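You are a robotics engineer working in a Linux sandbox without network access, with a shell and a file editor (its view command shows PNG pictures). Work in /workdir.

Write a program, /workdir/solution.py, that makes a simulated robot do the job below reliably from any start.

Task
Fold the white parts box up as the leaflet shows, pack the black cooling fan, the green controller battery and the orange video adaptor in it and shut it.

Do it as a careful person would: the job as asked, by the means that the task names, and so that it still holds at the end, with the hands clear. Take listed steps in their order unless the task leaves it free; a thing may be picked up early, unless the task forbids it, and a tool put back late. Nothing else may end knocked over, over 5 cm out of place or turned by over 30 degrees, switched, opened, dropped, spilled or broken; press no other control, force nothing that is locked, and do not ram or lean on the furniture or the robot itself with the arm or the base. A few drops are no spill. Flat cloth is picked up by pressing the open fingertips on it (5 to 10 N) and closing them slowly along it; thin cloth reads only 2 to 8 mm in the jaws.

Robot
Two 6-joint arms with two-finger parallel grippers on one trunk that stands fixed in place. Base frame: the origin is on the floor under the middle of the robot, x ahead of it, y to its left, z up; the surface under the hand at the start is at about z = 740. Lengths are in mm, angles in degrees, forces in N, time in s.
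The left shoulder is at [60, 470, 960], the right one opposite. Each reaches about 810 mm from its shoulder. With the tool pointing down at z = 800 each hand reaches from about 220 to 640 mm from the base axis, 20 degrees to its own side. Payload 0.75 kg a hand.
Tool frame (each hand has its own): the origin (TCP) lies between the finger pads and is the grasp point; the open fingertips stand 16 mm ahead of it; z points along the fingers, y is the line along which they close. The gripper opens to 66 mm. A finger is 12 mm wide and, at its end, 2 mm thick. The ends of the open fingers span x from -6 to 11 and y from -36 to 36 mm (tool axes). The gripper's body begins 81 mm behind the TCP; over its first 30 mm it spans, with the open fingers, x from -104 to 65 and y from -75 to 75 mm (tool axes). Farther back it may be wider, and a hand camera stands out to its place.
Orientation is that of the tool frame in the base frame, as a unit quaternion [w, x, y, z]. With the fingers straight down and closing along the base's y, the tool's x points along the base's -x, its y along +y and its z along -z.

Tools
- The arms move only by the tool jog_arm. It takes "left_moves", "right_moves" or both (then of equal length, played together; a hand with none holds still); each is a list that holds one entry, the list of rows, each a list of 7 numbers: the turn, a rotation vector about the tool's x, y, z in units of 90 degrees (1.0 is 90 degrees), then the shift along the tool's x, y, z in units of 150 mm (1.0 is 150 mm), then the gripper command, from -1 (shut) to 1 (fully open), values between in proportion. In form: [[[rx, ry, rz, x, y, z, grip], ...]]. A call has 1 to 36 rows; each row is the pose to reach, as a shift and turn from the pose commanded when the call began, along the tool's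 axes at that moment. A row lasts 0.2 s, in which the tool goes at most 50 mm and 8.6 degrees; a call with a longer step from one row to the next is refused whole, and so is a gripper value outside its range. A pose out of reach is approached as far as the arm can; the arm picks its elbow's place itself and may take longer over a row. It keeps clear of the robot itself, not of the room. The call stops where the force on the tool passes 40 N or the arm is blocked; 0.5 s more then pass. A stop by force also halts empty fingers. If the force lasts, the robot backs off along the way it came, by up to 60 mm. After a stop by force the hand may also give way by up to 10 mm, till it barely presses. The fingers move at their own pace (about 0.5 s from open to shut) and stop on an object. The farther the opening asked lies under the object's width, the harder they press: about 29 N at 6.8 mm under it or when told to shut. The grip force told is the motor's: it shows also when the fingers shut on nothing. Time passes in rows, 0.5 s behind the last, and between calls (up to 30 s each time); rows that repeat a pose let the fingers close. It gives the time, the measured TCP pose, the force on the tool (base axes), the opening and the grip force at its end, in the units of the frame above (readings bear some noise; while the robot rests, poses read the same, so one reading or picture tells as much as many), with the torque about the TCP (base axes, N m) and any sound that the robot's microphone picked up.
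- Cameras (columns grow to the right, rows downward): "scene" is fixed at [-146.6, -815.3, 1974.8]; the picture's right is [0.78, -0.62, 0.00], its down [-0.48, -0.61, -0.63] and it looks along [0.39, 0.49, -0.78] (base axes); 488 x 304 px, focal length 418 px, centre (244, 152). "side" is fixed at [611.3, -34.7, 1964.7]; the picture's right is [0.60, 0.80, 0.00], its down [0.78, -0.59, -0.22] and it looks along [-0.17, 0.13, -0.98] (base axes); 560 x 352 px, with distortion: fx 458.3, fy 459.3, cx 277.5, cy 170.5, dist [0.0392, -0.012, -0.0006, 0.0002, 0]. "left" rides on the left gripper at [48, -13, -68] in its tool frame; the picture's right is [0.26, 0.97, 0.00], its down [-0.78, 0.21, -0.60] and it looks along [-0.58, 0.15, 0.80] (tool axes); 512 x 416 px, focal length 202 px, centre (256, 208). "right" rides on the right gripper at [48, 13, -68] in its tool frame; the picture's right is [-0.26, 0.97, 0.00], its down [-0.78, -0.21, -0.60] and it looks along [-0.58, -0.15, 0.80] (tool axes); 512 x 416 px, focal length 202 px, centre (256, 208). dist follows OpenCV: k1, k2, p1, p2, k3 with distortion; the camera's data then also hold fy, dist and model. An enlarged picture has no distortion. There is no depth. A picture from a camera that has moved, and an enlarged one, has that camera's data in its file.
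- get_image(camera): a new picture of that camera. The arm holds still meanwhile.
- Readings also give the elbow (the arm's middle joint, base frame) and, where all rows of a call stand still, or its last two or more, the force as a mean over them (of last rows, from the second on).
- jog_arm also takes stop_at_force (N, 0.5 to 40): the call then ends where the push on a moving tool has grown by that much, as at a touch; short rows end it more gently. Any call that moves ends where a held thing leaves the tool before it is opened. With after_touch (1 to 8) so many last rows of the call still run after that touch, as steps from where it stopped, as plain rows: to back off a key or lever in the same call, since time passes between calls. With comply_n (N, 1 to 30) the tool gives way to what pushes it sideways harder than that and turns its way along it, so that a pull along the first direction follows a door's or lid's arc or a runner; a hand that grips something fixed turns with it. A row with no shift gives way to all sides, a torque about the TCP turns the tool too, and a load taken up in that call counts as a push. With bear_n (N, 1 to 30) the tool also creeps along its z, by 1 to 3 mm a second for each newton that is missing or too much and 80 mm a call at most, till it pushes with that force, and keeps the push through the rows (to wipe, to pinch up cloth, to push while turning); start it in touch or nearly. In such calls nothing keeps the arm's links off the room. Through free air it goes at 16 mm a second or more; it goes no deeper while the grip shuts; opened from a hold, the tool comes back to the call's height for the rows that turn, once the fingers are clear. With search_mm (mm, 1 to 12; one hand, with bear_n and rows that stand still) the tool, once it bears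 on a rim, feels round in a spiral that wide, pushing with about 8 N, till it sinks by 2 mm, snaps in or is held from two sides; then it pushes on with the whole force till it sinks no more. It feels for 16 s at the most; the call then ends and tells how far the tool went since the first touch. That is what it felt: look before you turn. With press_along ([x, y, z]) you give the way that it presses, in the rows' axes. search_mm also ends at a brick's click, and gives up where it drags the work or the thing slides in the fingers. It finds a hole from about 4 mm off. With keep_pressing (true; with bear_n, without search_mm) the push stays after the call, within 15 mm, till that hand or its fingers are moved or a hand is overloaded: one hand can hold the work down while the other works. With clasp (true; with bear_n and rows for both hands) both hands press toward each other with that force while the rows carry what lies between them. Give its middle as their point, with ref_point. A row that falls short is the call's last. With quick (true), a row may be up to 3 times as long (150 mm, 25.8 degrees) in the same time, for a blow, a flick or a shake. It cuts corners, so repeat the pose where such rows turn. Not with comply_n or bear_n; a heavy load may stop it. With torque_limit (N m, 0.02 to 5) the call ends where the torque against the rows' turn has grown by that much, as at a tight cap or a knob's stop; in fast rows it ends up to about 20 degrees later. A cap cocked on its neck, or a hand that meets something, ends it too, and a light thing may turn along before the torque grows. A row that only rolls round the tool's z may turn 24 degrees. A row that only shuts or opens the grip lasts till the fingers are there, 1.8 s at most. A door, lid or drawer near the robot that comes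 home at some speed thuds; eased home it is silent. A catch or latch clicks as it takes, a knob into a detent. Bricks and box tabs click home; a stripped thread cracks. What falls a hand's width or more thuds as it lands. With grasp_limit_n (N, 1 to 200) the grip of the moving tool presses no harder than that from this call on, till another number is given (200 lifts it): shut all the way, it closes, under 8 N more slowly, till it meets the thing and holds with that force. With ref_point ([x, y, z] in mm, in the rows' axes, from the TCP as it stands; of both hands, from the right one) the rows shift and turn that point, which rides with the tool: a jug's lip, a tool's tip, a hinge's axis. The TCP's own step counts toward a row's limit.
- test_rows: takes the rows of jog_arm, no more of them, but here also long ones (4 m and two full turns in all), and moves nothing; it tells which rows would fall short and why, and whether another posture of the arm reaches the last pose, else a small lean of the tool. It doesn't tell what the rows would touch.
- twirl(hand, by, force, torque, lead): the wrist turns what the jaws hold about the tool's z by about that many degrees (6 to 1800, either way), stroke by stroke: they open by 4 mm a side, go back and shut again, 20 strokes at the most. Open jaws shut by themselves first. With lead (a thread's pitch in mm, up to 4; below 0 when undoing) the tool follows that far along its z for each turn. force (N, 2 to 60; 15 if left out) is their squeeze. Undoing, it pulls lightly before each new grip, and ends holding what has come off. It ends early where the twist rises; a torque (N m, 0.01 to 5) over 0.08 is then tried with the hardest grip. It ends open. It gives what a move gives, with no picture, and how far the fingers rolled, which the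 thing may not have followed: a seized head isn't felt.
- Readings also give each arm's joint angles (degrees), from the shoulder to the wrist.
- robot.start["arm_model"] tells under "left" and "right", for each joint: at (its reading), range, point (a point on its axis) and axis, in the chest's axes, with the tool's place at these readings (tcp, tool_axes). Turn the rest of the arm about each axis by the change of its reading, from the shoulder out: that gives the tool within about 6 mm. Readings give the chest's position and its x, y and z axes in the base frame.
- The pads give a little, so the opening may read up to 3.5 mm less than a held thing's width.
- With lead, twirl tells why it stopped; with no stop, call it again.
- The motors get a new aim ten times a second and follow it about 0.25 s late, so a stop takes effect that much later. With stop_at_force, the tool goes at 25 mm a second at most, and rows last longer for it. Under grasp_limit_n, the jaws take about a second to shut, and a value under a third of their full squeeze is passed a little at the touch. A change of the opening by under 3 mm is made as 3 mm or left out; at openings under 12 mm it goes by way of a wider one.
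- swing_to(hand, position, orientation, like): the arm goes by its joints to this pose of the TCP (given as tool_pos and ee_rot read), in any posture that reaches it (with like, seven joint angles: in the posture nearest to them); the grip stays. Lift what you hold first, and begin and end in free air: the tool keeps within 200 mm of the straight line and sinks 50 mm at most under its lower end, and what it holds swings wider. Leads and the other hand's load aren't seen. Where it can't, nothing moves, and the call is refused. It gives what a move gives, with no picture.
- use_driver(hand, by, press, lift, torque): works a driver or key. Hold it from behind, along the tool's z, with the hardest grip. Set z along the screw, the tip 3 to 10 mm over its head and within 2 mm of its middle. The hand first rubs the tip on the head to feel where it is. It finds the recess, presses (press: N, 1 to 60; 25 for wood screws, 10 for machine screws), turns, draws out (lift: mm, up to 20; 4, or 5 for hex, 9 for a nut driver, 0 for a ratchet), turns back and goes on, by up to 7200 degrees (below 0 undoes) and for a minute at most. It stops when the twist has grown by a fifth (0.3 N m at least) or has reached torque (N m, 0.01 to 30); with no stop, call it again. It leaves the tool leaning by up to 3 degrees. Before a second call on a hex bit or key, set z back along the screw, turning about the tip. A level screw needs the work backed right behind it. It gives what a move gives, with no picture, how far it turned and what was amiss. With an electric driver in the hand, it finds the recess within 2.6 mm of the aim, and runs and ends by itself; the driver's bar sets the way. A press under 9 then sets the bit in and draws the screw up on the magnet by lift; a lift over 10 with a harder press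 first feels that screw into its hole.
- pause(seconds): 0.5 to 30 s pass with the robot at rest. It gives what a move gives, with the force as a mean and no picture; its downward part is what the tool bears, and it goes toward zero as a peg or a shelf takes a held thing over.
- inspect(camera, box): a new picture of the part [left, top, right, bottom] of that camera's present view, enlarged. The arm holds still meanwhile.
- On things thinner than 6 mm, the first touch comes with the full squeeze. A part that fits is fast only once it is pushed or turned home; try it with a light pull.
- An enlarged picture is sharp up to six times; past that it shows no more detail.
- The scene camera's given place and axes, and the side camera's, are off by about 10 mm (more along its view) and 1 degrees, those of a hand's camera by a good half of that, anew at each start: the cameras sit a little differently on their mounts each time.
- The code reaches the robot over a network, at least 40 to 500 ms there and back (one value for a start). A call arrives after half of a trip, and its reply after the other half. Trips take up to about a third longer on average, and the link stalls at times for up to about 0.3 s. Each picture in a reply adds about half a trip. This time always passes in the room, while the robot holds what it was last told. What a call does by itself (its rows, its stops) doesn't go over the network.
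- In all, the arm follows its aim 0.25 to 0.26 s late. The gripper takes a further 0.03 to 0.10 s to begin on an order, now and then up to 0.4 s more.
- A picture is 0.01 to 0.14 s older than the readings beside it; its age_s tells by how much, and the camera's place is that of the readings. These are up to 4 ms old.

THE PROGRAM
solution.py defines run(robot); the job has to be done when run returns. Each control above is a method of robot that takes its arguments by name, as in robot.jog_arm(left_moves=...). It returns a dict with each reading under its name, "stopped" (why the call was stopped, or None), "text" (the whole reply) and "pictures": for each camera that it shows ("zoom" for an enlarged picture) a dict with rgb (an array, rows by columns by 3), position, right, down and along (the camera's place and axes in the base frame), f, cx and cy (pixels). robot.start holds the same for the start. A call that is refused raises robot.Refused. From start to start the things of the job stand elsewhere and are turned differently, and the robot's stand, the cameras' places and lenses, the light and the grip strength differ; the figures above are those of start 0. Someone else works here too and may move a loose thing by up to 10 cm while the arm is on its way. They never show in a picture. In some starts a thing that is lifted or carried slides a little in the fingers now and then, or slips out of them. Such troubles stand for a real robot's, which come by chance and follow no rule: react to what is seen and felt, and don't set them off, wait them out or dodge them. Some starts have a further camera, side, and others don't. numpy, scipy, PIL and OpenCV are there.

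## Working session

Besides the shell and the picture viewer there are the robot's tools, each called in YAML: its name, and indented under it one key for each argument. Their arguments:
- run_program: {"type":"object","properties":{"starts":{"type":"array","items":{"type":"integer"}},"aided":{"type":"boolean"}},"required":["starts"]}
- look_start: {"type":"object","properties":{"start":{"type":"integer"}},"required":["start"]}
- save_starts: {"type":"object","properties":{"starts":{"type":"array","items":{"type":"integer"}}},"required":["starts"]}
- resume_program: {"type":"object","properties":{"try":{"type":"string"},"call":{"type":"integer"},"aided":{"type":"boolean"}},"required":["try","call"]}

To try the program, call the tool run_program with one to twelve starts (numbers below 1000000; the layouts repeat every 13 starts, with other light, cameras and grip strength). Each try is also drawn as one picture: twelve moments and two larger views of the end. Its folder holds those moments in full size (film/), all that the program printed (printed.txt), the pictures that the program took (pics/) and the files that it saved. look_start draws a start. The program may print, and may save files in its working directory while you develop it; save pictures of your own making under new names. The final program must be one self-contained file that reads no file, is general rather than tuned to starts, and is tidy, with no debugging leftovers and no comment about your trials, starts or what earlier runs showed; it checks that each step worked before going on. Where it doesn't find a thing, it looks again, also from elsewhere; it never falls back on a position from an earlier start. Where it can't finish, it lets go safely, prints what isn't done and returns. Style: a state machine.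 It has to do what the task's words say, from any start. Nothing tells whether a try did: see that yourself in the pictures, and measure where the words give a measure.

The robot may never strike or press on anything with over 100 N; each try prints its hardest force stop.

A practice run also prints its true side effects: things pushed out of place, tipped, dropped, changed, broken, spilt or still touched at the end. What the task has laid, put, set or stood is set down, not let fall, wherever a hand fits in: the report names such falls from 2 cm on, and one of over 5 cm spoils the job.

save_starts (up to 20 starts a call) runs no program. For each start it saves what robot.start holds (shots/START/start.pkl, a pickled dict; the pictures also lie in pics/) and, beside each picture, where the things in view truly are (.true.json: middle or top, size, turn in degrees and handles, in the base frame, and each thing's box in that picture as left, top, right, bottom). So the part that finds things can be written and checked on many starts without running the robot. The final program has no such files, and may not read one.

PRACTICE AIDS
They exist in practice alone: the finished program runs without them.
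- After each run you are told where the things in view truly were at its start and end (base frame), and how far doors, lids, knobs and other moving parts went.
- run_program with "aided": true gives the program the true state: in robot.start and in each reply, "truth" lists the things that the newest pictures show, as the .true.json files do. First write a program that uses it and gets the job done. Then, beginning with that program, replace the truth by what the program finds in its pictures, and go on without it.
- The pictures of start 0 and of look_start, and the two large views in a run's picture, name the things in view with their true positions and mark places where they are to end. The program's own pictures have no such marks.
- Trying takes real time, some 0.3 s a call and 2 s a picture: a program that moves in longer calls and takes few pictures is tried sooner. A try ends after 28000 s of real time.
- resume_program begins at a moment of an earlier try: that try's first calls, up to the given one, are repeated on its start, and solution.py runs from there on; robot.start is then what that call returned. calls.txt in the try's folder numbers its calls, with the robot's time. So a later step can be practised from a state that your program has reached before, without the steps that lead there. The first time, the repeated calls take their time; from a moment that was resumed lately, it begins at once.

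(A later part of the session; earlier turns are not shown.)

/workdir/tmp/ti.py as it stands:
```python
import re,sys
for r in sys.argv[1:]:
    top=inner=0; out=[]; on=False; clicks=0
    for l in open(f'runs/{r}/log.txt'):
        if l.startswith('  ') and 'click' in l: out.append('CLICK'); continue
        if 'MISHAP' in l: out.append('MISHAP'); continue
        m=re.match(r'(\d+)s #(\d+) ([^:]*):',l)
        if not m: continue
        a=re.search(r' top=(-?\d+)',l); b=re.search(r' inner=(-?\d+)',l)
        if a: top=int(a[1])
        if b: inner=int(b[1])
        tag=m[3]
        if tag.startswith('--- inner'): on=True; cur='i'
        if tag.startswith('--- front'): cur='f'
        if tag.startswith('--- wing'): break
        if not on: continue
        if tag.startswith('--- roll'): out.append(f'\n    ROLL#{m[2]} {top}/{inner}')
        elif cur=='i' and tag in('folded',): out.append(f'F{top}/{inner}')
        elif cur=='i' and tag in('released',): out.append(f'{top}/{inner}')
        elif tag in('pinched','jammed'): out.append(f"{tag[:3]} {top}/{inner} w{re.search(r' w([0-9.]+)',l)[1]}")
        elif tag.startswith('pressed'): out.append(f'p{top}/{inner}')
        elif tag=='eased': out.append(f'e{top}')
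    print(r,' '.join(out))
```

```bash
cd /workdir; cat src/b_box.py; sed -n 1,316p src/d_arm.py
```

```text
# ---------------------------------------------------------------- the box

CARD = 2.8


def mirrored(outline):
    return [(-u, v) for u, v in reversed(outline)]


def symmetric(outline):
    return outline + mirrored(outline)


SIDE = [(86.5, -73.2), (131, -73.2), (131, 73.2), (86.5, 73.2)]
FRONT_EAR = [(89, -73.2), (89, -131.3), (119, -131.3), (129, -113), (129, -73.2)]
BACK_EAR = [(129, 73.2), (129, 106.5), (118, 125.6), (89, 125.6), (89, 73.2)]
WING = [(81.7, 127), (91, 130.7), (100, 138.8), (111, 153), (118.8, 169), (118.8, 244), (81.7, 257.3)]
SLOT = [(29.7, -72.5), (29.7, -67.5), (66.5, -67.5), (66.5, -72.5)]

# The flat blank in the floor's axes (u across, v toward the lid).
# name: the panel it hangs on, the middle of the crease, the way from there onto it, the outline
PANELS = {
    'floor': (None, (0, 0), (0, 1), symmetric([(86.5, -76.6), (86.5, 76.6)])),
    'side+': ('floor', (86.5, 0), (1, 0), SIDE),
    'side-': ('floor', (-86.5, 0), (-1, 0), mirrored(SIDE)),
    'front ear+': ('side+', (109, -73.2), (0, -1), FRONT_EAR),
    'front ear-': ('side-', (-109, -73.2), (0, -1), mirrored(FRONT_EAR)),
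    'back ear+': ('side+', (109, 73.2), (0, 1), BACK_EAR),
    'back ear-': ('side-', (-109, 73.2), (0, 1), mirrored(BACK_EAR)),
    'front': ('floor', (0, -76.6), (0, -1), symmetric([(86.5, -121.7), (86.5, -76.6)])),
    'top': ('front', (0, -121.7), (0, -1), symmetric([(83.5, -128.4), (83.5, -121.7)])),
    'inner': ('top', (0, -128.4), (0, -1),
              symmetric([(31, -171), (31.5, -174), (64, -174), (64.5, -171), (80.4, -171), (83.5, -128.4)])),
    'back': ('floor', (0, 76.6), (0, 1), symmetric([(86, 76.6), (86, 121.7)])),
    'lid': ('back', (0, 121.7), (0, 1), symmetric([(81.7, 121.7), (81.7, 264.8)])),
    'wing+': ('lid', (81.7, 203), (1, 0), WING),
    'wing-': ('lid', (-81.7, 203), (-1, 0), mirrored(WING)),
    'flap': ('lid', (0, 264.8), (0, 1), symmetric([(77, 264.8), (65.5, 301.3)])),
}


def ancestry(name):
    return [name] + ancestry(PANELS[name][0]) if name else []


def outline_samples(name, step=4.0):
    """Points along a panel's outline: place, outward normal, and whether the card is cut there."""
    shapes = [np.float32(panel[3]) for panel in PANELS.values()]
    _, crease, way, outline = PANELS[name]
    rows = []
    for loop in [outline] + ([SLOT, mirrored(SLOT)] if name == 'floor' else []):
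        for a, b in zip(np.array(loop, float), np.roll(loop, -1, axis=0)):
            normal, count = unit(b - a)[::-1] * (1, -1), int(np.linalg.norm(b - a) // step)
            for point in a + (b - a) * (np.arange(count)[:, None] + 0.5) / count:
                beyond = tuple(map(float, point + normal / 2))
                cut = loop is not outline or not any(cv2.pointPolygonTest(s, beyond, False) > 0 for s in shapes)
                if cut or abs(np.dot(point - crease, way)) < 0.1:
                    rows.append([*point, CARD / 2, *normal, 0, cut])
    rows = np.array(rows)
    return rows[:, :3], rows[:, 3:6], rows[:, 6] > 0


def convex(outline):
    """The outward normals of an outline's convex hull, and how far out each side lies."""
    hull = cv2.convexHull(np.float32(outline))[:, 0]
    normals = unit(np.roll(hull, -1, axis=0) - hull)[:, ::-1] * (1, -1)
    return normals, (hull * normals).sum(1)


SAMPLES = {name: outline_samples(name) for name in PANELS}
HULLS = {name: convex(panel[3]) for name, panel in PANELS.items()}
CREASES, SIDES = list(PANELS)[1:], ('side+', 'side-')
CARRIED = {name: [other for other in PANELS if name in ancestry(other)] for name in PANELS}


class Box:
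    """Where the box lies and how far each crease is folded."""

    def __init__(self, x, y, yaw):
        self.middle, self.yaw = vec(x, y, TABLE), yaw
        self.angle = {name: 0.0 for name in PANELS}

    @property
    def axes(self):
        return rot(Z, self.yaw)

    @property
    def place(self):
        return vec(*self.middle[:2], self.yaw)

    def at(self, u, v, height=0.0):
        return self.middle + self.axes @ (u, v, height)

    def local(self, point):
        return (point - self.middle) @ self.axes

    def placed(self, x, y, yaw):
        new = Box(x, y, yaw)
        new.angle = dict(self.angle)
        return new

    def rolled(self):
        """The box with its front wall rolled in."""
        new = self.placed(*self.place)
        new.angle.update(dict.fromkeys((*SIDES, 'front ear+', 'front ear-', 'front'), 89.0), top=80.0, inner=98.0)
        return new

    def folded(self, name):
        """A crease's angle. The two creases of the wall's narrow top count as one, the inner wall's."""
        return self.angle[name] + self.angle['top'] * (name == 'inner')

    def fold(self, name, angle):
        self.angle[name] = angle - self.angle['top'] * (name == 'inner')

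    def covered(self, name):
        """Whether the panel is a front ear that the raised wall hides too much to go by."""
        return name.startswith('front ear') and self.angle['front'] > 25

    def frames(self):
        """For each panel, the turn and shift that take its flat coordinates into the room."""
        frames = {'floor': (self.axes, self.middle)}
        for name, (parent, crease, way, _) in list(PANELS.items())[1:]:
            turn, pivot = rot(np.cross((*way, 0), Z), self.angle[name]), vec(*crease, CARD / 2)
            R, t = frames[parent]
            frames[name] = R @ turn, R @ (pivot - turn @ pivot) + t
        return frames

    def spheres(self):
        """The box's outlines as spheres, to keep clear of."""
        points = np.vstack([SAMPLES[name][0][::4] @ R.T + t for name, (R, t) in self.frames().items()])
        return np.c_[points, np.full(len(points), 6.0)]

    def hides(self, eye, points):
        """Which of the points the card hides from the eye."""
        hidden = np.zeros(len(points), bool)
        for name, (R, t) in self.frames().items():
            start, ends = (eye - t) @ R - Z * CARD / 2, (points - t) @ R - Z * CARD / 2
            behind = ends[:, 2] * np.sign(start[2]) < -0.6 * CARD
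            hits = start[:2] + (ends[behind] - start)[:, :2] * (start[2] / (start[2] - ends[behind, 2:]))
            hidden[behind] |= (hits @ HULLS[name][0].T - HULLS[name][1]).max(1) < 1.5
        return hidden

    def edges(self, eye, names=PANELS):
        """The edges of these panels that show from the eye: points, tangents, the way to the darker side, whether
        that way is certain, and the panel of each."""
        parts, frames = [], self.frames()
        for name in names:
            (points, normals, cut), (R, t) = SAMPLES[name], frames[name]
            points, normals = points @ R.T + t, normals @ R.T
            inside, parent = np.sign(R[:, 2] @ (eye - points[0])), frames[PANELS[name][0] or name][0]
            corner = min(inside, np.sign(parent[:, 2] @ (eye - points[~cut].mean(0)))) if not cut.all() else inside
            face, bend = R[:, 2] * inside, np.tan(np.radians(min(self.angle[name], 100) / 2))
            rim_shows = cut & (((eye - points) * normals).sum(1) > 0)
            on_table = cut & (points[:, 2] < TABLE + 2 * CARD) & (abs(face[2]) > 0.98)
            tangents, panel = np.cross(face, normals), np.full(len(cut), name, object)
            near = points + np.where(cut[:, None], face, R[:, 2] * corner - normals * bend * max(corner, -0.4)) * CARD / 2
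            columns = near, tangents, np.where(rim_shows[:, None], normals - face, normals), rim_shows | on_table, panel
            parts.append([column[cut | (self.angle[name] > 35)] for column in columns])
            wide = rim_shows & ((unit(eye - points) * normals).sum(1) > 0.45) & (points[:, 2] > TABLE + 2 * CARD)
            columns = points - face * CARD / 2, tangents, face + 0 * normals, wide, panel
            parts.append([column[wide] for column in columns])
        columns = [np.concatenate(column) for column in zip(*parts)]
        shown = ~self.hides(eye, columns[0]) & ~np.isin(columns[4], [name for name in names if self.covered(name)])
        return [column[shown] for column in columns]

    def turning(self, points, owners):
        """For each crease: how far these points, which lie on those panels, move for a degree of folding."""
        frames, moves = self.frames(), []
        for name in CREASES:
            (_, crease, way, _), (R, t) = PANELS[name], frames[PANELS[name][0]]
            swing = np.cross(R @ np.cross((*way, 0), Z), points - (R @ (*crease, CARD / 2) + t))
            moves.append(np.radians(swing) * np.isin(owners, CARRIED[name])[:, None])
        return np.array(moves)


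# ---------------------------------------------------------------- the things to pack

HEIGHT = 16.0
THINGS = {  # name: length, width, place in the box (u, v)
    'battery': (54, 34, (-30, 31)),
    'adaptor': (52, 32, (31, 31)),
    'fan': (50, 50, (-8, -28)),
}


class Item:
    """A thing to pack, with its length along the yaw."""

    def __init__(self, name, x, y, yaw, floor=0.0):
        self.name, self.middle, self.yaw = name, vec(x, y, TABLE + floor), yaw
        self.length, self.width, self.slot = THINGS[name]
        self.symmetry = 90 if self.length == self.width else 180

    def corners(self):
        half = vec(self.length, self.width) / 2
        points = [(*((half - cut) * signs), z) for signs in itertools.product((-1, 1), repeat=2)
                  for cut in ((0, 2.5), (2.5, 0)) for z in (0, HEIGHT)]
        return self.middle + points @ rot(Z, self.yaw).T

    def spheres(self):
        spots = itertools.product(*(np.linspace(8 - size / 2, size / 2 - 8, 4) for size in (self.length, self.width)))
        return np.array([(*(self.middle + rot(Z, self.yaw) @ (*spot, HEIGHT / 2)), 9.0) for spot in spots])

    def inside(self, box):
        return bool(np.all(np.abs(box.local(self.middle)[:2]) < (75, 62)))

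# ---------------------------------------------------------------- the arms

TIP = vec(2, 0, 16)                                 # between the fingertips, in the tool's axes
OPEN = 66.0
STIFFNESS = vec(65, 265, 255, 85, 150, 30)          # of each joint, N m per radian
SAG = vec(0, 0.137, 0.11, 0.6, 0.3, 0)              # degrees per N m of the arm's weight
FRICTION = vec(0.09, 0.29, 0.24, 0.18, 0.22, 0.2)   # degrees, without load
MOST_FELT = 30.0                                    # force and friction together stay well under the robot's stop
STAND_FRONT, STAND_TOP, BASE_RADIUS = 187.0, 840.0, 120.0
TABLE_END = 475.0
GUARD = np.array([(0, 0, -19, 35), (0, 32, -73, 32), (0, -32, -73, 32), (-75, 0, -113, 29)])    # kept off the robot


def hand_spheres(side, opening):
    """The hand as spheres (x, y, z, radius) in the tool's axes: the fingers first."""
    spheres = [(x, k * (opening / 2 + y), z, r) for k in (-1, 1)
               for x, y, z, r in ((2, 1, 12, 4), (2, 4, 2, 6), (1, 8, -12, 9), (0, 14, -30, 13), (-3, 21, -55, 19))]
    spheres += [(x, y, -103, 22) for x in (-12, 8) for y in (-55, -28, 0, 28, 55)]
    spheres += [(-50, 0, -120, 20), (-80, 0, -108, 28), (53, -13 * side, -75, 16), (35, -8 * side, -98, 10),
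                (0, 0, -140, 30), (0, 0, -175, 30)]
    return np.array(spheres, float)


def gap(a, b):
    return (np.linalg.norm(a[:, None, :3] - b[:, :3], axis=2) - a[:, None, 3] - b[:, 3]).min()


class Arm:
    """One arm: what it reads, where it truly is, and what it has been told."""

    def __init__(self, name, start):
        self.name, self.side = name, 1 if name == 'left' else -1
        self.chain = self.true = Chain(start['arm_model'][name], np.array(start['chest position']))
        self.read(start)
        view = View(start['pictures'][name])
        self.mount = (view.place - self.reading[0]) @ self.reading[1], self.reading[1].T @ view.axes
        self.sightings, self.error, self.open_view = [], np.zeros(18), view
        self.grip, self.heading, self.command = float(np.clip(self.opening, 0, OPEN)), np.zeros(6), self.reading
        self.stay()

    def read(self, reply):
        self.reading = np.array(reply[self.name + '_tool_pos']), from_quat(reply[self.name + '_ee_rot'])
        self.q = self.chain.solve(*self.reading, np.array(reply[self.name + '_joint angles'])[Chain.JOINTS])[0]
        self.force = np.array(reply[self.name + '_force'])
        self.opening, self.squeeze = reply[self.name + '_opening'], reply[self.name + '_grasp_force']

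    def stay(self):
        """Takes the measured pose as the commanded one."""
        self.goal_q, self.push, self.trim = self.q.copy(), np.zeros(3), np.zeros(6)

    def at(self, point=TIP):
        p, R = self.true.pose(self.q)
        return p + R @ point

    @property
    def axes(self):
        return self.true.pose(self.q)[1]

    def goal(self, point=TIP):
        p, R = self.true.pose(self.goal_q)
        return p + R @ point

    @property
    def goal_axes(self):
        return self.true.pose(self.goal_q)[1]

    def camera(self, q, chain=None):
        p, R = (chain or self.true).pose(q)
        return p + R @ self.mount[0], R @ self.mount[1]

    def foreseen(self, q):
        """A view from that posture, which tells where things would show and what the open fingers would hide."""
        view = copy.copy(self.open_view)
        view.place, view.axes = self.camera(q)
        return view

    def spheres(self, q, opening=OPEN):
        p, R, joints, _ = self.true.links(q)
        hand = hand_spheres(self.side, opening)
        links = [(*(joints[a] + (joints[b] - joints[a]) * t), r)
                 for a, b, r in ((1, 2, 38), (2, 4, 33)) for t in np.linspace(0.2, 1, 8)]
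        return np.vstack([np.c_[hand[:, :3] @ R.T + p, hand[:, 3]], links])

    def posture(self, tip, R):
        """The joint angles that reach this pose with room to spare, or None."""
        q = self.true.estimate(tip - R @ TIP, R)
        if self.true.margin(q) > 0:
            q, miss = self.true.solve(tip - R @ TIP, R, q)
            if miss < 0.1 and self.true.margin(q) > 1.5 and q[4] > 5:
                return q
        return None

    def raised(self, q, lift):
        """The joint angles that hold the hand about that much higher, and nearer the shoulder if it is far out."""
        p, R = self.true.pose(q)
        toward = unit((self.true.points[1] - p) * (1, 1, 0)) if p[0] > 400 else np.zeros(3)
        return self.true.solve(p + lift * (Z + toward / 3), R, q)[0]

    def give(self, q):
        """By how many degrees each joint gives for a newton at the fingertips, along each axis of the room."""
        p, R, joints, axes = self.true.links(q)
        return np.degrees(np.cross(axes, p + R @ TIP - joints) / 1000 / STIFFNESS[:, None])

    def sag(self, q):
        """By how many degrees each joint gives under the arm's weight."""
        p, R, joints, axes = self.true.links(q)
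        masses = ((0.69, joints[2], 2), (0.58, joints[4], 4), (0.8, p - 110 * R[:, 2], 6))
        return SAG * 9.81e-3 * sum(mass * np.cross(axes, point - joints)[:, 2] * (np.arange(6) < count)
                                   for mass, point, count in masses)

    def aim(self, q, push):
        """The joint command that brings the soft arm to q and makes it push with that force."""
        self.heading = np.clip(self.heading + (q - self.goal_q) / 0.08, -1, 1)
        self.goal_q, self.push = q, push
        axes, give = self.true.links(q)[3], self.give(q)
        sag, bend = self.sag(q), give @ push
        rub = (FRICTION + np.abs(0.5 * sag + 0.2 * bend)) * self.heading
        if np.any(push):
            wrench = np.c_[give, np.degrees(axes / STIFFNESS[:, None]) * 0.1]
            felt = push + np.linalg.solve(wrench.T @ wrench + 1e-5 * np.eye(6), wrench.T @ rub)[:3]
            along = felt @ unit(push)
            rub -= give @ unit(push) * max(0, along - np.sqrt(max(MOST_FELT ** 2 - felt @ felt + along ** 2, 200)))
        return q + sag + bend + rub + self.trim


class Path:
    """Rows of a fifth of a second for one arm, from its present goal on."""

    def __init__(self, arm):
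        self.arm, self.rows = arm, []
        self.q, self.grip, self.push = arm.goal_q, arm.grip, arm.push

    def to(self, place=None, axes=None, grip=None, push=None, point=TIP, speed=120, turn=30, rows=1):
        """Takes that point of the tool straight to the place, while the tool turns to the axes."""
        p, R = self.arm.true.pose(self.q)
        start, first_grip, first_push = p + R @ point, self.grip, self.push
        shift = np.zeros(3) if place is None else place - start
        spin = np.zeros(3) if axes is None else rotvec(R.T @ axes)
        self.grip = first_grip if grip is None else float(np.clip(grip, 0, OPEN))
        self.push = first_push if push is None else np.asarray(push, float)
        count = max(rows, int(np.ceil(max(np.linalg.norm(shift) / speed, np.linalg.norm(spin) / turn,
                                          np.linalg.norm(self.push - first_push) / 40) * 5 - 1e-3)))
        for share in np.arange(1, count + 1) / count:
            now = R @ from_rotvec(spin * share)
            self.q, miss = self.arm.true.solve(start + shift * share - now @ point, now, self.q)
            if miss > 1 or self.arm.true.margin(self.q) < 0.5:
                raise Unreachable(f'the {self.arm.name} arm cannot reach {np.round(start + shift * share)}')
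            self.rows.append((self.q, first_grip + (self.grip - first_grip) * share,
                              first_push + (self.push - first_push) * share))
        return self

    def swing(self, goal):
        """Goes to these joint angles, all joints together."""
        shares = np.linspace(0, 1, 41)
        poses = [self.arm.true.pose(self.q + (goal - self.q) * share) for share in shares]
        steps = [max(np.linalg.norm(p1 - p0) / 40, np.linalg.norm(rotvec(R0.T @ R1)) / 7.8, np.abs(goal - self.q).max() / 560)
                 for (p0, R0), (p1, R1) in zip(poses, poses[1:])]
        lengths = np.r_[0, np.cumsum(steps)]
        for share in np.interp(np.linspace(0, lengths[-1], int(lengths[-1]) + 2)[1:], lengths, shares):
            self.rows.append((self.q + (goal - self.q) * share, self.grip, self.push))
        self.q = self.rows[-1][0]
        return self

    def by(self, shift, **options):
        p, R = self.arm.true.pose(self.q)
        return self.to(p + R @ TIP + shift, **options)

    def wait(self, seconds):
        return self.to(rows=int(round(seconds * 5)))


class Rig:
    """Both arms and the cameras."""

    def __init__(self, robot):
        self.robot, self.random = robot, np.random.default_rng(0)
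        self.box, self.doubts, self.items, self.clicks = Box(440, 120, 0), {}, {}, 0
        self.caution = 0.0          # more room to plan for, once the robot has found a pose out of reach
        self.far_limit = 620.0      # what stands at the back of the table begins beyond this
        self.left, self.right = self.arms = Arm('left', robot.start), Arm('right', robot.start)
        for arm in self.arms:
            self.restate(arm)

    def other(self, arm):
        return self.right if arm is self.left else self.left

    def adopt(self, box):
        """Takes that to be the box; the things in it have gone along."""
        for item in self.items.values():
            if item.inside(self.box):
                item.middle, item.yaw = box.at(*self.box.local(item.middle)), item.yaw + box.yaw - self.box.yaw
        self.box = box

    def call(self, tool, **arguments):
        try:
            reply = getattr(self.robot, tool)(**arguments)
        except self.robot.Refused as refusal:
            raise Failed(f'{tool} was refused: {refusal}')
        self.clicks += sum(heard.count('click') for heard in re.findall('heard:(.*)', reply['text']))
        if 'left_tool_pos' in reply:
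            for arm in self.arms:
                arm.read(reply)
        return reply

    def play(self, path, **options):
        """Plays the path. What shifts between the jaws as the card folds is no reason to stop."""
        arm, waiting = path.arm, list(path.rows)
        if not np.any(arm.push) and np.linalg.norm(arm.at() - arm.goal()) > 15:
            self.note('RESTATED', arm.at() - arm.goal())
            self.restate(arm)
        while waiting:
            (p0, R0), rows = arm.command, []
            for q, arm.grip, push in waiting[:36]:
                p, R = arm.chain.pose(arm.aim(q, push))
                spin = rotvec(arm.command[1].T @ R)
                R = arm.command[1] @ from_rotvec(spin * min(1, 8.5 / (np.linalg.norm(spin) + 1e-9)))
                p = arm.command[0] + (p - arm.command[0]) * min(1, 49 / (np.linalg.norm(p - arm.command[0]) + 1e-9))
                arm.command = p, R
                rows.append([*(rotvec(R0.T @ R) / 90).tolist(), *((p - p0) @ R0 / 150).tolist(), arm.grip / 33 - 1])
            reply = self.call('jog_arm', **{arm.name + '_moves': [rows]}, **options)
            shifted = re.search(r'in row (\d+).*held thing left', reply['stopped'] or '')
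            short = max(map(float, re.findall(r'short by ([\d.]+) mm', reply['text'])), default=0)
            if reply['stopped']:
                self.restate(self.other(arm))
                self.go(self.other(arm))
            if reply['stopped'] or 'out of reach' in reply['text']:
                self.restate(arm)
            if reply['stopped'] and not shifted:
                arm.stay()
                raise Stopped(reply['stopped'])
            if short > 8:
                arm.stay()
                self.caution = min(self.caution + 5, 15)
                raise Failed('a pose was out of reach')
            waiting = waiting[max(1, int(shifted[1]) - 1) if shifted else 36:]

    def restate(self, arm):
        """Makes the commanded pose known again: the rows of a move count from it, and no reading tells it."""
        arm.command = arm.chain.pose(arm.q + arm.sag(arm.q))
        self.call('swing_to', hand=arm.name, position=arm.command[0].tolist(), orientation=to_quat(arm.command[1]),
                  like=np.insert(arm.q, 2, 0).tolist())

    def go(self, arm, place=None, axes=None, **options):
        self.play(Path(arm).to(place, axes, **options))

    def insist(self, arm, tolerance=1.2, most=12.0):
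        """Commands the soft arm beyond its goal, by no more than so many millimetres, till it truly stands there."""
        for _ in range(4):
            if np.linalg.norm(arm.at() - arm.goal()) < tolerance:
                return True
            arm.trim = arm.trim + 0.7 * (arm.goal_q - arm.q)
            p, R = arm.true.pose(arm.goal_q + arm.trim)
            arm.trim *= min(1, most / np.linalg.norm(p + R @ TIP - arm.goal()))
            self.go(arm, rows=2)
        return np.linalg.norm(arm.at() - arm.goal()) < 2 * tolerance

    def pause(self, seconds):
        self.call('pause', seconds=seconds)

    def picture(self, camera):
        return self.call('get_image', camera=camera)['pictures'][camera]

    def view(self, arm):
        picture = self.picture(arm.name)
        return View(picture, *arm.camera(arm.q))

    def room_gap(self, arm, p, R):
        """How far the hand, in each of these poses, keeps from the stand, the arm's own base and the leaflet."""
        spheres, shoulder = np.r_[GUARD, hand_spheres(arm.side, 40)[10:]], arm.true.points[1]
        x, y, z = np.moveaxis(p[..., None, :] + spheres[:, :3] @ np.swapaxes(R, -1, -2), -1, 0)
        robot = np.minimum(np.hypot(np.maximum(x - STAND_FRONT, 0), np.maximum(z - STAND_TOP, 0)),
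                           np.hypot(x - shoulder[0], y - shoulder[1]) - BASE_RADIUS) - spheres[:, 3]
        leaflet = self.far_limit + 0.35 * (z - TABLE) - x - spheres[:, 3]
        return np.minimum(robot.min(-1) - 6, leaflet[..., len(GUARD):].min(-1))

    def clearance(self, arm, q, things, opening=None):
        """How far the arm keeps from the room, the things on the table and the other arm."""
        spheres, other = arm.spheres(q, opening or arm.grip), self.other(arm)
        hand = spheres[:-16]
        return min((hand[:, 2] - hand[:, 3]).min() - TABLE - 18, self.room_gap(arm, *arm.true.pose(q)),
                   gap(spheres, other.spheres(other.goal_q, other.grip)) - 15, gap(hand, things))

    def travel(self, arm, q):
        """Goes through free air to these joint angles, by way of higher poses where the direct way is not clear."""
        things = self.box.spheres()
        need = min(15, self.clearance(arm, arm.goal_q, things) - 2, self.clearance(arm, q, things) - 2)
        for up, down in ((0, 0), (70, 0), (0, 70), (70, 70), (150, 70), (70, 150), (150, 150), (230, 230)):
            route = [arm.goal_q] + [arm.raised(arm.goal_q, up)] * bool(up) + [arm.raised(q, down)] * bool(down) + [q]
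            if all(arm.true.margin(b) > 1 and self.clearance(arm, a + (b - a) * share, things) >= need
                   for a, b in zip(route, route[1:]) for share in np.linspace(0, 1, 2 + int(np.abs(b - a).max() / 5))):
                path, arm.trim = Path(arm), np.zeros(6)
                for stop in route[1:]:
                    path.swing(stop)
                return self.play(path)
        raise Unreachable(f'the {arm.name} arm has no clear way')

    def reach(self, arm, tip, axes):
        q = arm.posture(tip, axes)
        if q is None:
            raise Unreachable(f'the {arm.name} arm cannot reach {np.round(tip)}')
        self.travel(arm, q)

    def park(self, arm):
        """Takes the hand out of the way. One that is hemmed in by the box first rises out of it."""
        spot = vec(320, 520 * arm.side, TABLE + 270)
        if np.linalg.norm(arm.goal() - spot) > 15:
            try:
                self.reach(arm, spot, frame(-Z, Y))
            except Unreachable:
                self.play(Path(arm).swing(arm.raised(arm.goal_q, np.clip(TABLE + 220 - arm.goal()[2], 20, 120))))
                self.reach(arm, spot, frame(-Z, Y))

    def open(self, arm):
        if arm.grip < OPEN:
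            self.play(Path(arm).to(grip=OPEN).wait(0.4), grasp_limit_n=200)
```

```bash
cd /workdir; cat src/x_dev.py | sed -n 1,119p; awk '{ if ($1 ~ /^[0-9]+s$/) t=$1+0; if (t>=520 && t<=772) print }' runs/103_start25/log.txt | sed -e 's/  */ /g' | cut -c1-190
```

```text
import pickle, time, os, sys, traceback, io
np.set_printoptions(precision=1, suppress=True, linewidth=250)
TRUE={'side+':'right side','side-':'left side','front ear+':'right front ear','front ear-':'left front ear','back ear+':'right back ear','back ear-':'left back ear','front':'front wall','top':'wall top','inner':'inner wall','back':'back wall','lid':'lid','wing+':'right lid wing','wing-':'left lid wing','flap':'lid flap'}
NAMES={'fan':'black cooling fan','battery':'green controller battery','adaptor':'orange video adaptor'}
HELP=False
_call=Rig.call
def _dev_call(rig, tool, **k):
    r=_call(rig, tool, **k)
    if not hasattr(rig,'truth'): rig.truth={}; rig.fresh=set(); rig.calls=0
    rig.calls+=1; rig.t=r.get('time_s',getattr(rig,'t',0)); rig.fresh=set()
    for t in r.get('truth',[]):
        n=t['name'].replace('white parts box ',''); rig.truth[n]=t; rig.fresh.add(n)
    for l in r['text'].split('\n'):
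        if 'sound' in l or 'heard' in l or 'click' in l or 'thud' in l or 'short' in l or 'stopped in' in l: _write(f'   !! #{rig.calls} '+re.sub('the commanded pose.*|, approached as far as the arm can|\\(the readings.*','',l)[:130]+f" F{rig.left.force} {rig.right.force}")
    rest=[l for l in r['text'].split('\n') if not re.match(r'(time_s|left_|right_|chest|truth)',l) and len(l)<400]
    if tool!='get_image': open('texts.txt','a').write(f'#{rig.calls} '+' | '.join(rest)[:400]+'\n')
    return r
Rig.call=_dev_call
def _write(m): open('log.txt','a').write(m+'\n')
def _note(rig,*a): _write(f"{getattr(rig,'t',0):.0f}s "+' '.join(f'{x:.1f}' if isinstance(x,float) else str(x) for x in a))
Rig.note=_note
def _log(rig,tag,arm=None):
    b=rig.truth.get('white parts box',{'centre':[*rig.box.middle],'yaw':rig.box.yaw}); ang={k:round(rig.truth[v]['now']) for k,v in TRUE.items() if v in rig.fresh and abs(rig.truth[v]['now'])>1.5}
    last=getattr(rig,'shown',{}); ch={k:v for k,v in ang.items() if abs(last.get(k,0)-v)>1}; rig.shown={**last,**ch}
    m=f"#{rig.calls} {tag}: {[int(v) for v in b['centre']]} {b['yaw']:.0f}"+(f" t{b['tilt']}" if b.get('tilt') else '')+' '+' '.join(f'{k}={v}' for k,v in ch.items())
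    if arm: m+=f" | {arm.name[0]} e{arm.at()-arm.goal()} F{np.round(arm.force).astype(int)} w{arm.opening} g{arm.squeeze}"
    if arm and np.any(rig.other(arm).push): o=rig.other(arm); m+=f" || e{o.at()-o.goal()} F{np.round(o.force).astype(int)}"
    rig.note(m)
Rig.log=_log
def aided(rig): return 'white parts box' in rig.truth and rig.box.place[0]!=440
def true_box(rig):
    t=rig.truth['white parts box']; v=vec(*t['centre'][:2],t['yaw'])
    if not hasattr(rig,'shift'): rig.shift=rig.box.place-v; rig.shift[2]=wrap(rig.shift[2])
    b=rig.box.placed(*(v+rig.shift))
    for k,n in TRUE.items():
        if n in rig.truth: b.angle[k]=rig.truth[n]['now']
    return b
def _slip(rig,arm,c):
    if aided(rig): n=Crease(true_box(rig),c.name,c.hand); a=arm.at(c.finger(INNER,arm.opening)); rig.note('      A inside',-(a-n.origin)@n.out,'z',a[2]-TABLE,'tilt',np.degrees(np.arcsin(arm.axes[:,2]@n.out)))
Rig.slip=_slip
_view=Rig.view
def _dev_view(rig,arm):
    v=_view(rig,arm); v.call=rig.calls; RIG[:]=[rig]; return v
Rig.view=_dev_view; RIG=[]
def keep(rig,v,**k):
    b=true_box(rig) if aided(rig) else rig.box
    pickle.dump(dict(rgb=v.rgb,f=v.focal,cx=v.centre[0]+.5,cy=v.centre[1]+.5,position=v.place,right=v.axes[:,0],down=v.axes[:,1],along=v.axes[:,2],box=tuple(b.place),angle=b.angle,**k),open(f'v{v.call:04d}.pkl','wb'))
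_fit_box=fit_box; _recognise=recognise_box
def report(F,view,box,doubts,wide):
    rig=RIG[0]; b=F.box; m=f"  see #{view.call}{'' if wide else ' hov'} n{F.count} {F.share:.2f} "; un=[n for n in doubts if not F.shows(n)]
    ok=F.count>(90 if wide else 50) and F.share>(0.72 if wide else 0.66) and not un
    if wide: keep(rig,view,guess=(tuple(box.place),dict(box.angle)),doubts=dict(doubts),search=(28,9))
    if not aided(rig): rig.note(m,b.place,*[f'{n}={b.folded(n):.0f}' for n in doubts],'' if ok else f'REJECTED {un}'); return F
    t=true_box(rig); d=t.local(b.middle)[:2]; dy=wrap(b.yaw-t.yaw); da={n:b.folded(n)-t.folded(n) for n in CREASES if n!='top' and not t.covered(n)}
    off=np.linalg.norm(d)>5 or abs(dy)>2.5 or (wide and max(map(abs,da.values()))>9)
    rig.note(m+f'd{d} {dy:.1f}',*[f'{n}={t.folded(n):.0f}{v:+.0f}' for n,v in da.items() if n in doubts or (wide and abs(v)>4)],'WRONG' if off and ok else '' if ok else f'REJECTED {un}')
    if off and ok and HELP: F.box=t
    return F
def fit_box(view,box,doubts,shift,turn):
    F=_fit_box(view,box,doubts,shift,turn); return F if shift else report(F,view,box,doubts,False)
def recognise_box(view,box,doubts): return report(_recognise(view,box,doubts),view,box,doubts,True)
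_note_items=note_items
def note_items(rig,view):
    names=_note_items(rig,view); s=''
    for n in names:
        it=rig.items[n]
        if NAMES[n] in rig.truth and hasattr(rig,'shift'):
            t=rig.truth[NAMES[n]]; e=np.linalg.norm(it.middle[:2]-t['centre'][:2]-rig.shift[:2]); s+=f" {n} {e:.0f}/{wrap(it.yaw-t['yaw'],it.symmetry):.0f}"+(' BADITEM' if e>12 else '')
        else: s+=f' {n} {it.middle[:2]} {it.yaw:.0f}'
    if sys._getframe(1).f_code.co_name!='survey' or 'BAD' in s: rig.note(f'  items #{view.call}'+s); keep(rig,view,items={n:rig.truth.get(v) for n,v in NAMES.items()},shift=getattr(rig,'shift',None))
    return names
_slide=slide_box
def slide_box(rig,hold,place): rig.log(f"--- slide {hold.arm.name} {'pinch' if hold.how is None else 'push'} {hold.poses[0][0]} to {place}"); _slide(rig,hold,place)
_calibrate=calibrate
def calibrate(rig):
    st=rig.robot.start; f='/workdir/cal/'+'_'.join(f'{v:.0f}' for v in st['left_tool_pos']+st['right_tool_pos'])+f"_{int(st['pictures']['scene']['rgb'].mean())}.pkl"
    if CACHE and os.path.exists(f):
        d=pickle.load(open(f,'rb')); rig.box=Box(*d['box']); rig.far_limit=d['far']
        for arm in rig.arms: arm.error,arm.mount=d[arm.name]; arm.true=arm.chain.corrected(arm.error)
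        for arm in reversed(rig.arms): rig.park(arm)
    else:
        _calibrate(rig); pickle.dump(dict(box=tuple(rig.box.place),far=rig.far_limit,**{a.name:(a.error,a.mount) for a in rig.arms}),open(f,'wb'))
    rig.picture('scene')
    if aided(rig): true_box(rig); rig.note('shift',rig.shift)
CACHE=True
class _P(pickle.Pickler):
    def persistent_id(s,o):
        if o is s.robot: return 'robot'
        if isinstance(o,type) and globals().get(o.__name__) is o and o.__name__ in('Rig','Arm','Chain','Box','Item','View','Job'): return o.__name__
class _U(pickle.Unpickler):
    def persistent_load(s,n): return s.robot if n=='robot' else globals()[n]
def save_job(job):
    f=open(f'job{job.rig.calls:04d}.pkl','wb'); p=_P(f); p.robot=job.rig.robot; views=[a.open_view for a in job.rig.arms]
    for a in job.rig.arms: a.open_view=None
    p.dump({**job.__dict__,'state':job.state.__name__}); f.close()
    for a,v in zip(job.rig.arms,views): a.open_view=v
    if not os.path.exists('open.pkl'): f=open('open.pkl','wb'); p=_P(f); p.robot=job.rig.robot; p.dump(views); f.close()
def load_job(robot,path):
    u=_U(open(path,'rb')); u.robot=robot; job=Job.__new__(Job); job.__dict__.update(u.load()); job.state=getattr(job,job.state)
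    u=_U(open(os.path.dirname(path)+'/open.pkl','rb')); u.robot=robot
    for a,v in zip(job.rig.arms,u.load()): a.open_view=v; a.read(robot.start)
    return job
_step=Job.step; _init=Job.__init__; RESUME={}; UNTIL=None; LIMIT=3600; MISHAPS=6
def _dev_step(job):
    if job.state.__name__==UNTIL or job.rig.t>LIMIT or job.mishaps>MISHAPS: raise Hopeless('dev stop')
    save_job(job); job.rig.note(f'STATE {job.state.__name__} #{job.rig.calls} cpu {time.process_time():.0f}')
    try: _step(job)
    except Failed: raise
    except Exception: _write('CRASH '+traceback.format_exc()); job.unsettled=True; job.mishaps+=2
def _dev_init(job,robot):
    for path in RESUME:
        old=load_job(robot,f'/workdir/runs/{path}.pkl')
        if len(RESUME)==1 or abs(old.rig.t-robot.start['time_s'])<60:
            job.__dict__.update(old.__dict__); job.state=getattr(job,old.state.__name__); job.unsettled=True; job.mishaps=0; job.tries.clear()
            for a in job.rig.arms: a.stay(); job.rig.restate(a)
            return
    _init(job,robot)
Job.step=_dev_step; Job.__init__=_dev_init
524s see #187 hov n111 0.83 d[-1. 1.4] 0.2 
524s #187 --- inner left 1 at 0: [368, 282, 741] -155 
533s level -0.6 -0.9 gap 0.1
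536s #193 drawn: [369, 282, 742] -155 | l e[0.3 0.1 0.1] F[ 6 -1 3] w46.6 g0.9
536s A inside 4.8 z 1.9 tilt -3.1
542s #194 closed: [369, 282, 742] -155 | l e[-0.9 2.4 0.3] F[-1 2 10] w41.4 g9.1
546s #195 released: [370, 280, 742] -155 | l e[-0. 1.1 0.1] F[-1 0 -7] w65.9 g0.0
551s see #197 n517 0.87 d[-0.3 0.2] 0.4 inner=1-1 
551s STATE crease_inner #197 cpu 49
558s see #199 hov n117 0.84 d[-0.5 1. ] 0.2 
558s #199 --- inner left 1 at 0: [370, 280, 742] -155 
566s level -0.5 -1.0 gap 0.3
568s #204 drawn: [370, 280, 742] -155 | l e[-0.1 -0.6 0.1] F[ 7 -1 0] w47.0 g3.0
568s A inside 5.5 z 1.9 tilt -2.6
574s #205 closed: [370, 280, 742] -155 | l e[-0. -0.1 0. ] F[ 0 -1 10] w45.9 g9.1
579s planned [48. 41.9 44.7] inside 4.2
579s A inside -0.1 z 3.7 tilt 42.6
579s #206 cranked: [370, 280, 741] -155 top=5 inner=42 | l e[-1.3 2.4 -1.6] F[-8 8 20] w40.3 g9.2
583s #207 released: [370, 280, 742] -155 inner=17 | l e[-0.8 0.4 0.5] F[-1 0 -6] w65.9 g0.0
586s see #209 n575 0.90 d[-0.6 0.8] 0.2 inner=17-3 
586s STATE crease_inner #209 cpu 52
592s see #211 hov n117 0.85 d[0. 0.9] -0.0 
592s #211 --- inner left 1 at 14: [370, 280, 742] -155 
596s #213 nudged: [371, 278, 742] -155 | l e[-0.8 1.3 -0.9] F[-7 2 2] w44.8 g0.3
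596s A inside 4.7 z 4.9 tilt 0.0
605s #216 closed: [371, 277, 742] -155 | l e[ 0.7 -0.4 -0.2] F[-1 -1 24] w42.9 g7.0
612s planned [60.4 42. 41.9] inside 3.5
612s A inside 1.3 z 3.5 tilt 42.3
612s #217 cranked: [372, 277, 741] -155 inner=57 | l e[-0.3 0.7 -1.3] F[-6 4 18] w39.2 g4.6
616s #218 released: [372, 277, 742] -155 inner=30 | l e[0.4 0.3 0.4] F[-1 -2 -6] w65.5 g0.1
623s see #220 n424 0.90 d[0. 0.4] 0.1 inner=29-0 
623s STATE crease_inner #220 cpu 54
631s see #222 hov n117 0.85 d[-0.1 1.1] -0.1 
631s #222 --- inner left 1 at 29: [372, 277, 742] -155 
635s #224 nudged: [373, 275, 742] -155 | l e[-1.4 0.9 -1.5] F[-6 1 3] w40.7 g0.4
635s A inside 5.3 z 4.4 tilt -0.1
644s #227 closed: [373, 275, 741] -155 inner=33 | l e[ 0.3 -0.8 -0.2] F[-3 -1 23] w37.7 g5.0
651s planned [75. 42. 36.5] inside 3.4
651s A inside 4.1 z 8.6 tilt 41.9
651s #228 cranked: [367, 282, 741] -155 front=4 top=10 inner=110 | l e[-1.2 -3.7 -6.4] F[-5 3 4] w3.3 g7.0
655s #229 released: [369, 279, 742] -155 inner=61 | l e[-1. 0.6 -0.2] F[-1 -1 -6] w65.9 g0.1
659s see #231 n607 0.89 d[-0.3 0.8] 0.3 inner=62-2 
659s STATE crease_inner #231 cpu 57
664s see #233 hov n190 0.84 d[-0.7 1.2] 0.1 
664s #233 --- inner left 1 at 60: [369, 279, 742] -155 
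668s #235 nudged: [369, 278, 742] -155 | l e[-2.2 0.8 -1.5] F[-6 3 3] w48.8 g0.0
668s A inside 31.6 z 4.3 tilt 0.0
691s first 31.1
691s #245 folded: [369, 278, 742] -155 front ear+=76 top=6 inner=141 | l e[ 0.7 -1. -0.6] F[-3 4 23] w21.1 g10.8
 !! #252 stopped in row 2 (left hand): the held thing left the tool; F[ 1.6 -1.4 5.9] [-0.1 0.4 -0.7]
709s first 31.1
709s #257 folded: [370, 278, 742] -155 front ear+=74 top=4 inner=135 | l e[-3.5 8. -0.1] F[-4 8 27] w14.4 g0.1
713s #258 released: [371, 276, 742] -155 inner=80 | l e[ 0. -0.1 -0.2] F[-1 0 -6] w65.9 g0.2
715s see #260 n409 0.89 d[0.1 0.9] 0.2 inner=81+1 
715s STATE crease_inner #260 cpu 60
720s see #262 hov n174 0.78 d[-1.1 1.2] 0.4 
720s #262 --- inner left 1 at 82: [371, 276, 742] -155 
724s #264 nudged: [372, 274, 742] -155 | l e[-1.8 1. -0.6] F[-7 2 2] w33.3 g0.0
724s A inside 30.3 z 5.1 tilt 0.1
748s first 30.3
748s #274 folded: [372, 274, 742] -155 front ear+=77 front ear-=77 inner=146 | l e[-0.4 0.4 0. ] F[-4 4 23] w17.8 g11.3
762s first 30.3
762s #282 folded: [372, 273, 742] -155 | l e[-0.9 1.8 0.1] F[-7 6 25] w16.3 g7.6
765s #283 released: [374, 270, 742] -154 front ear+=74 front ear-=75 inner=86 | l e[-1.1 0. 0.1] F[ 0 0 -6] w65.9 g0.0
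770s see #285 n466 0.82 d[-0.4 1. ] -0.3 inner=88+2 
770s STATE crease_inner #285 cpu 63
770s STATE fold_front #285 cpu 63
```

```bash
cd /workdir; ls runs | awk -F_ '$1>=88' | sort -n | tr '\n' ' '; python3 tmp/ti.py $(ls runs | awk -F_ '$1>=88 && $1<103' | sort -n) 2>&1 | cut -c1-130 | head -120
```

```text
088_start9 089_start9 090_start9 091_start9 092_start9 093_start9 094_start0 094_start10 094_start11 094_start2 094_start3 094_start4 094_start6 094_start7 095_start9 096_start9 097_start1 097_start10 097_start2 097_start3 097_start4 097_start6 097_start7 097_start9 098_start0 098_start10 098_start11 098_start12 098_start2 098_start3 098_start4 098_start5 098_start6 098_start7 098_start8 098_start9 099_start0 099_start3 099_start5 099_start6 099_start7 099_start8 100_start8 101_start4 102_start13 102_start14 102_start15 102_start16 102_start17 102_start18 102_start19 102_start20 102_start22 102_start23 102_start24 102_start25 103_start15 103_start18 103_start20 103_start21 103_start23 103_start24 103_start25 103_start26 103_start27 103_start29 103_start30 103_start32 088_start9 
089_start9 
090_start9 
091_start9 
092_start9 
093_start9 CLICK
094_start0 8/18 5/30 3/41 F8/100 8/55 F68/92 36/55
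094_start10 5/17 5/30 5/65 F7/101 7/55 F10/133 10/77 
    ROLL#353 4/68
094_start11 4/17 6/29 6/39 F8/98 8/54 F73/85 38/54 
    ROLL#351 36/45
094_start2 8/17 5/29 5/38 F7/100 7/55 F51/101 27/58 
    ROLL#375 24/50
094_start3 MISHAP 5/17 5/28 3/39 F7/100 7/55 F124/-6 70/22
094_start4 5/42 5/30 5/66 F8/100 8/55 F66/88 35/55 
    ROLL#322 31/48
094_start6 4/18 4/29 4/40 F9/98 9/54 F26/120 13/69 
    ROLL#316 13/56
094_start7 MISHAP 5/10 4/22 5/33 F9/96 4/52 F71/67 44/53 
    ROLL#347 39/43
095_start9 CLICK
096_start9 MISHAP CLICK
097_start1 5/18 5/30 5/40 F8/100 8/55 F73/72 41/56 
    ROLL#281 33/44 MISHAP 
    ROLL#294 33/44 pin 70/106 w11.5 p70/106 p70/106 p70/106 p70/106 p70/106 p70/106 p70/108 p70/108 p70/108 p67/108 p67/108 p70/10
    ROLL#399 42/66 pin 69/111 w8.6 p75/106 p79/102 CLICK p79/102
097_start10 
097_start2 6/18 6/29 6/38 F8/100 8/55 F40/82 22/55 
    ROLL#434 22/44 pin 56/121 w8.8 p61/119 p61/119 p61/119 p61/119 p61/119 MISHAP MISHAP MISHAP MISHAP MISHAP MISHAP
097_start3 5/17 5/30 5/39 F7/100 7/55 F128/-11 72/19 
    ROLL#343 60/11 pin 90/71 w17.8 
    ROLL#383 70/26 pin 90/71 w18.0 
    ROLL#414 70/28 pin 89/72 w17.8
097_start4 MISHAP MISHAP 5/9 5/19 5/29 F16/88 5/48 F19/94 9/53 F123/31 69/53 F108/76 108/76 111/72
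097_start6 MISHAP
097_start7 5/17 5/29 2/40 F8/100 8/55 F50/104 25/60 
    ROLL#314 26/54 pin 59/120 w8.4 p61/120 p61/118 p67/113 p67/113 p67/113 p67/113 p61/119 p61/119 p61/119 p61/119 p61/119 p61/119
097_start9 MISHAP MISHAP MISHAP MISHAP MISHAP MISHAP
098_start0 9/17 5/29 5/40 F8/101 8/55 F5/149 5/84 
    ROLL#256 2/79 pin 19/136 w16.2 
    ROLL#282 6/84 pin 33/128 w14.6 p49/124 e53 e59 p67/113 e69 e69 p63/117 e70 e72 p72/109 CLICK e79 e79
098_start10 6/40 4/50 4/63 F6/100 6/55 F6/145 6/83 
    ROLL#295 4/76 pin 34/131 w13.0 p58/120 e60 e60 p60/120 e60 e60 p65/115 e69 e69 p69/110 CLICK e81 e81
098_start11 5/17 5/30 5/40 F8/98 8/54 F8/144 8/83 
    ROLL#307 5/79 pin 39/128 w12.7 p53/122 e57 e59 p59/120 e59 e61 p61/119 e59 e59 p59/119 e59 e59 p59/119 e59 e59 p59/119 e61 e61
    ROLL#418 34/73 pin 51/124 w10.4 p60/119 e62 e62 p62/119 e62 e62 p62/119 e62 e62 p62/116 e64 e64 p61/118 e63 e63 p63/118 e63 e6
    ROLL#534 36/72 pin 55/121 w9.9 p61/118 e64 e61 p61/118 e65 e65 p61/119 e61 e63 p63/116 e65 e65 p62/117 e64 e64 p64/115 e67 e67
098_start12 4/18 6/30 3/39 F7/100 7/56 F4/144 4/81 
    ROLL#349 2/78 pin 38/127 w13.3 p60/120 e60 e62 p62/118 e62 e62 p62/118 e62 e62 p62/118 e62 e62 p62/118 e62 e62 p62/118 e62 e62
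    ROLL#465 36/74 pin 58/121 w8.5 p60/119 e60 e60 p60/118 e60 e60 p60/118 e63 e63 p63/116 e65 e65 p61/119 e64 e64 p64/115 e66 e66
    ROLL#578 38/71 pin 56/121 w9.5 p59/119 e61 e61 p61/119 e61 e61 p61/119 e61 e61 p61/119 e61 e61 p61/119 e61 e61 p61/119 e61 e61
098_start2 5/17 5/30 5/40 F5/104 5/56 F10/139 10/80 
    ROLL#422 4/75 pin 33/131 w13.2 p54/124 e58 e65 p65/114 e69 e69 p69/111 e69 e74 p74/106 CLICK e81 e81
098_start3 4/18 4/30 4/40 F8/100 8/55 F10/143 10/82 
    ROLL#320 4/76 pin 42/126 w12.3 p61/120 e68 e68 p70/111 e76 e76 p62/117 e67 e72 p72/108 e72 e74 p62/118 e68 e68 p68/111 e71 e71
    ROLL#429 39/78 pin 59/120 w8.6 p61/120 e63 e63 p65/116 e65 e65 p61/118 e63 e71 p71/109 e71 e71 p64/116 e64 e64 p64/116 e64 e66
098_start4 MISHAP 9/17 6/29 4/39 F7/99 7/54 F10/144 10/83 
    ROLL#292 2/73 pin 48/124 w11.1 p59/119 e61 e61 p61/119 e61 e61 p61/119 e61 e61 p61/118 e61 e61 p61/118 e61 e61 p61/118 e61 e61
098_start5 5/17 5/30 5/40 F10/100 10/55 F10/142 10/82 
    ROLL#300 2/76 pin 47/124 w11.6 p56/121 e60 e60 p60/118 e60 e62 p60/119 e62 e62 p62/118 e62 e62 p62/117 e62 e62 p62/118 e62 e64
    ROLL#414 36/71 pin 56/122 w9.2 p60/120 e60 e60 p60/119 e60 e60 p60/119 e60 e60 p60/118 e60 e60 p60/118 e60 e60 p60/118 e60 e60
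    ROLL#526 34/81 pin 57/121 w8.9 p60/121 e60 e60 p60/119 e60 e60 p60/118 e60 e60 p60/118 e60 e60 p60/118 e60 e60 p60/118 e60 e60
098_start6 6/18 6/30 3/40 F8/99 8/55 F10/143 10/83 
    ROLL#308 4/75 pin 43/126 w11.5 p58/121 e62 e62 p62/117 e62 e64 p60/120 e62 e62 p62/117 e62 e62 p62/117 e62 e62 p62/118 e62 e64
    ROLL#424 36/73 pin 56/122 w9.1 p60/120 e60 e60 p60/119 e60 e60 p60/118 e60 e60 p60/118 e62 e62 p62/118 e62 e62 p62/118 e62 e62
    ROLL#564 35/77 pin 57/121 w9.4 p61/118 e61 e61 p61/118 e61 e61 p61/118 e61 e61 p61/118 e61 e61 p61/118 e61 e61 p61/118 e61 e61
098_start7 8/17 8/29 5/39 F8/100 8/55 F10/142 10/82 
    ROLL#290 4/74 pin 42/127 w12.0 p57/121 e61 e61 p61/119 e61 e61 p61/119 e61 e61 p61/119 e61 e61 p61/119 e61 e61 p61/119 e61 e61
    ROLL#416 35/78 p37/86 p37/86 p37/86 p37/86 p38/85 p38/85 p38/85 p38/85 
    ROLL#457 35/82 p35/87 p35/87 p35/87 p35/87 p37/86 p37/86 p35/87 p35/87
098_start8 6/17 6/29 4/40 F14/91 14/48 F9/98 9/56 F7/144 7/83 
    ROLL#302 5/75 MISHAP 
    ROLL#340 5/84 pin 47/124 w11.3 p58/121 e61 e61 p61/118 e61 e61 p61/118 e61 e61 p61/118 e61 e61 p61/118 e61 e61 p61/118 e61 e61
    ROLL#463 35/73 pin 56/121 w9.6 p59/119 e62 e64 p64/116 e64 e64 p61/119 e61 e61 p61/117 e64 e64 p61/119 e63 e63 MISHAP MISHAP M
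098_start9 4/9 4/21 4/32 F11/96 6/52 F15/139 7/80 
    ROLL#296 7/73 pin 40/127 w12.9 p57/122 e68 e68 p68/111 e68 e71 p61/118 e63 e65 p65/115 e69 e69 p62/117 e66 e66 p66/114 e69 e69
    ROLL#415 39/79 pin 58/121 w8.5 p60/119 e63 e63 p63/117 e63 e63 p61/119 e63 e63 p63/116 e63 e63 p63/117 e63 e63 p63/116 e65 e65
099_start0 6/17 4/29 4/38 31/42
099_start3 MISHAP MISHAP
099_start5 MISHAP MISHAP
099_start6 6/17 6/28 3/38 25/42
099_start7 5/17 5/29 3/38 26/42
099_start8 5/17 5/29 2/39 25/46
100_start8 
101_start4 F57/58 F90/43 48/41 
    ROLL#301 43/38 pin 73/96 w13.5 CLICK
102_start13 5/18 5/30 5/40 F48/65 F101/39 56/42 
    ROLL#307 47/33 pin 82/82 w16.0 CLICK
102_start14 MISHAP 6/17 6/31 3/41 F66/59 F74/52 54/42 
    ROLL#378 48/33 pin 78/86 w15.9 CLICK
102_start15 9/16 4/29 2/39 F50/65 F73/50 38/42 F100/42 F100/37 60/42 
    ROLL#539 50/38 pin 93/67 w17.9 CLICK
102_start16 MISHAP 5/18 5/30 3/40 F47/65 F81/46 44/41 F104/41 F70/44 59/39 
    ROLL#371 52/36 pin 86/76 w16.4 CLICK
102_start17 5/18 5/29 2/39 F44/68 F97/42 53/42 
    ROLL#378 43/32 pin 77/90 w14.5 CLICK
102_start18 5/17 5/30 5/43 F36/76 F95/45 54/39 
    ROLL#316 48/40 pin 76/90 w14.8 CLICK
102_start19 5/18 5/30 3/41 F53/62 F99/40 55/37 
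    ROLL#322 47/34 pin 77/89 w15.2 CLICK
102_start20 5/16 5/29 5/38 F67/56 F100/40 54/40 
    ROLL#367 52/36 jam 45/36 w33.9 
    ROLL#391 45/36 pin 89/72 w17.7 CLICK
102_start22 10/16 6/30 6/40 F51/62 F104/34 56/37 
    ROLL#334 48/35 pin 77/89 w15.0 CLICK
102_start23 5/42 5/50 5/69 F50/66 F90/47 49/42 F99/35 F108/35 62/42 
    ROLL#357 54/35 pin 78/88 w14.8 CLICK
102_start24 8/17 5/30 5/40 F62/57 F89/43 48/43 
    ROLL#324 42/38 pin 78/90 w14.4 CLICK
102_start25 9/17 6/30 2/31 4/40 F39/68 F91/46 50/41 
    ROLL#403 44/36 pin 76/91 w14.4 CLICK
```

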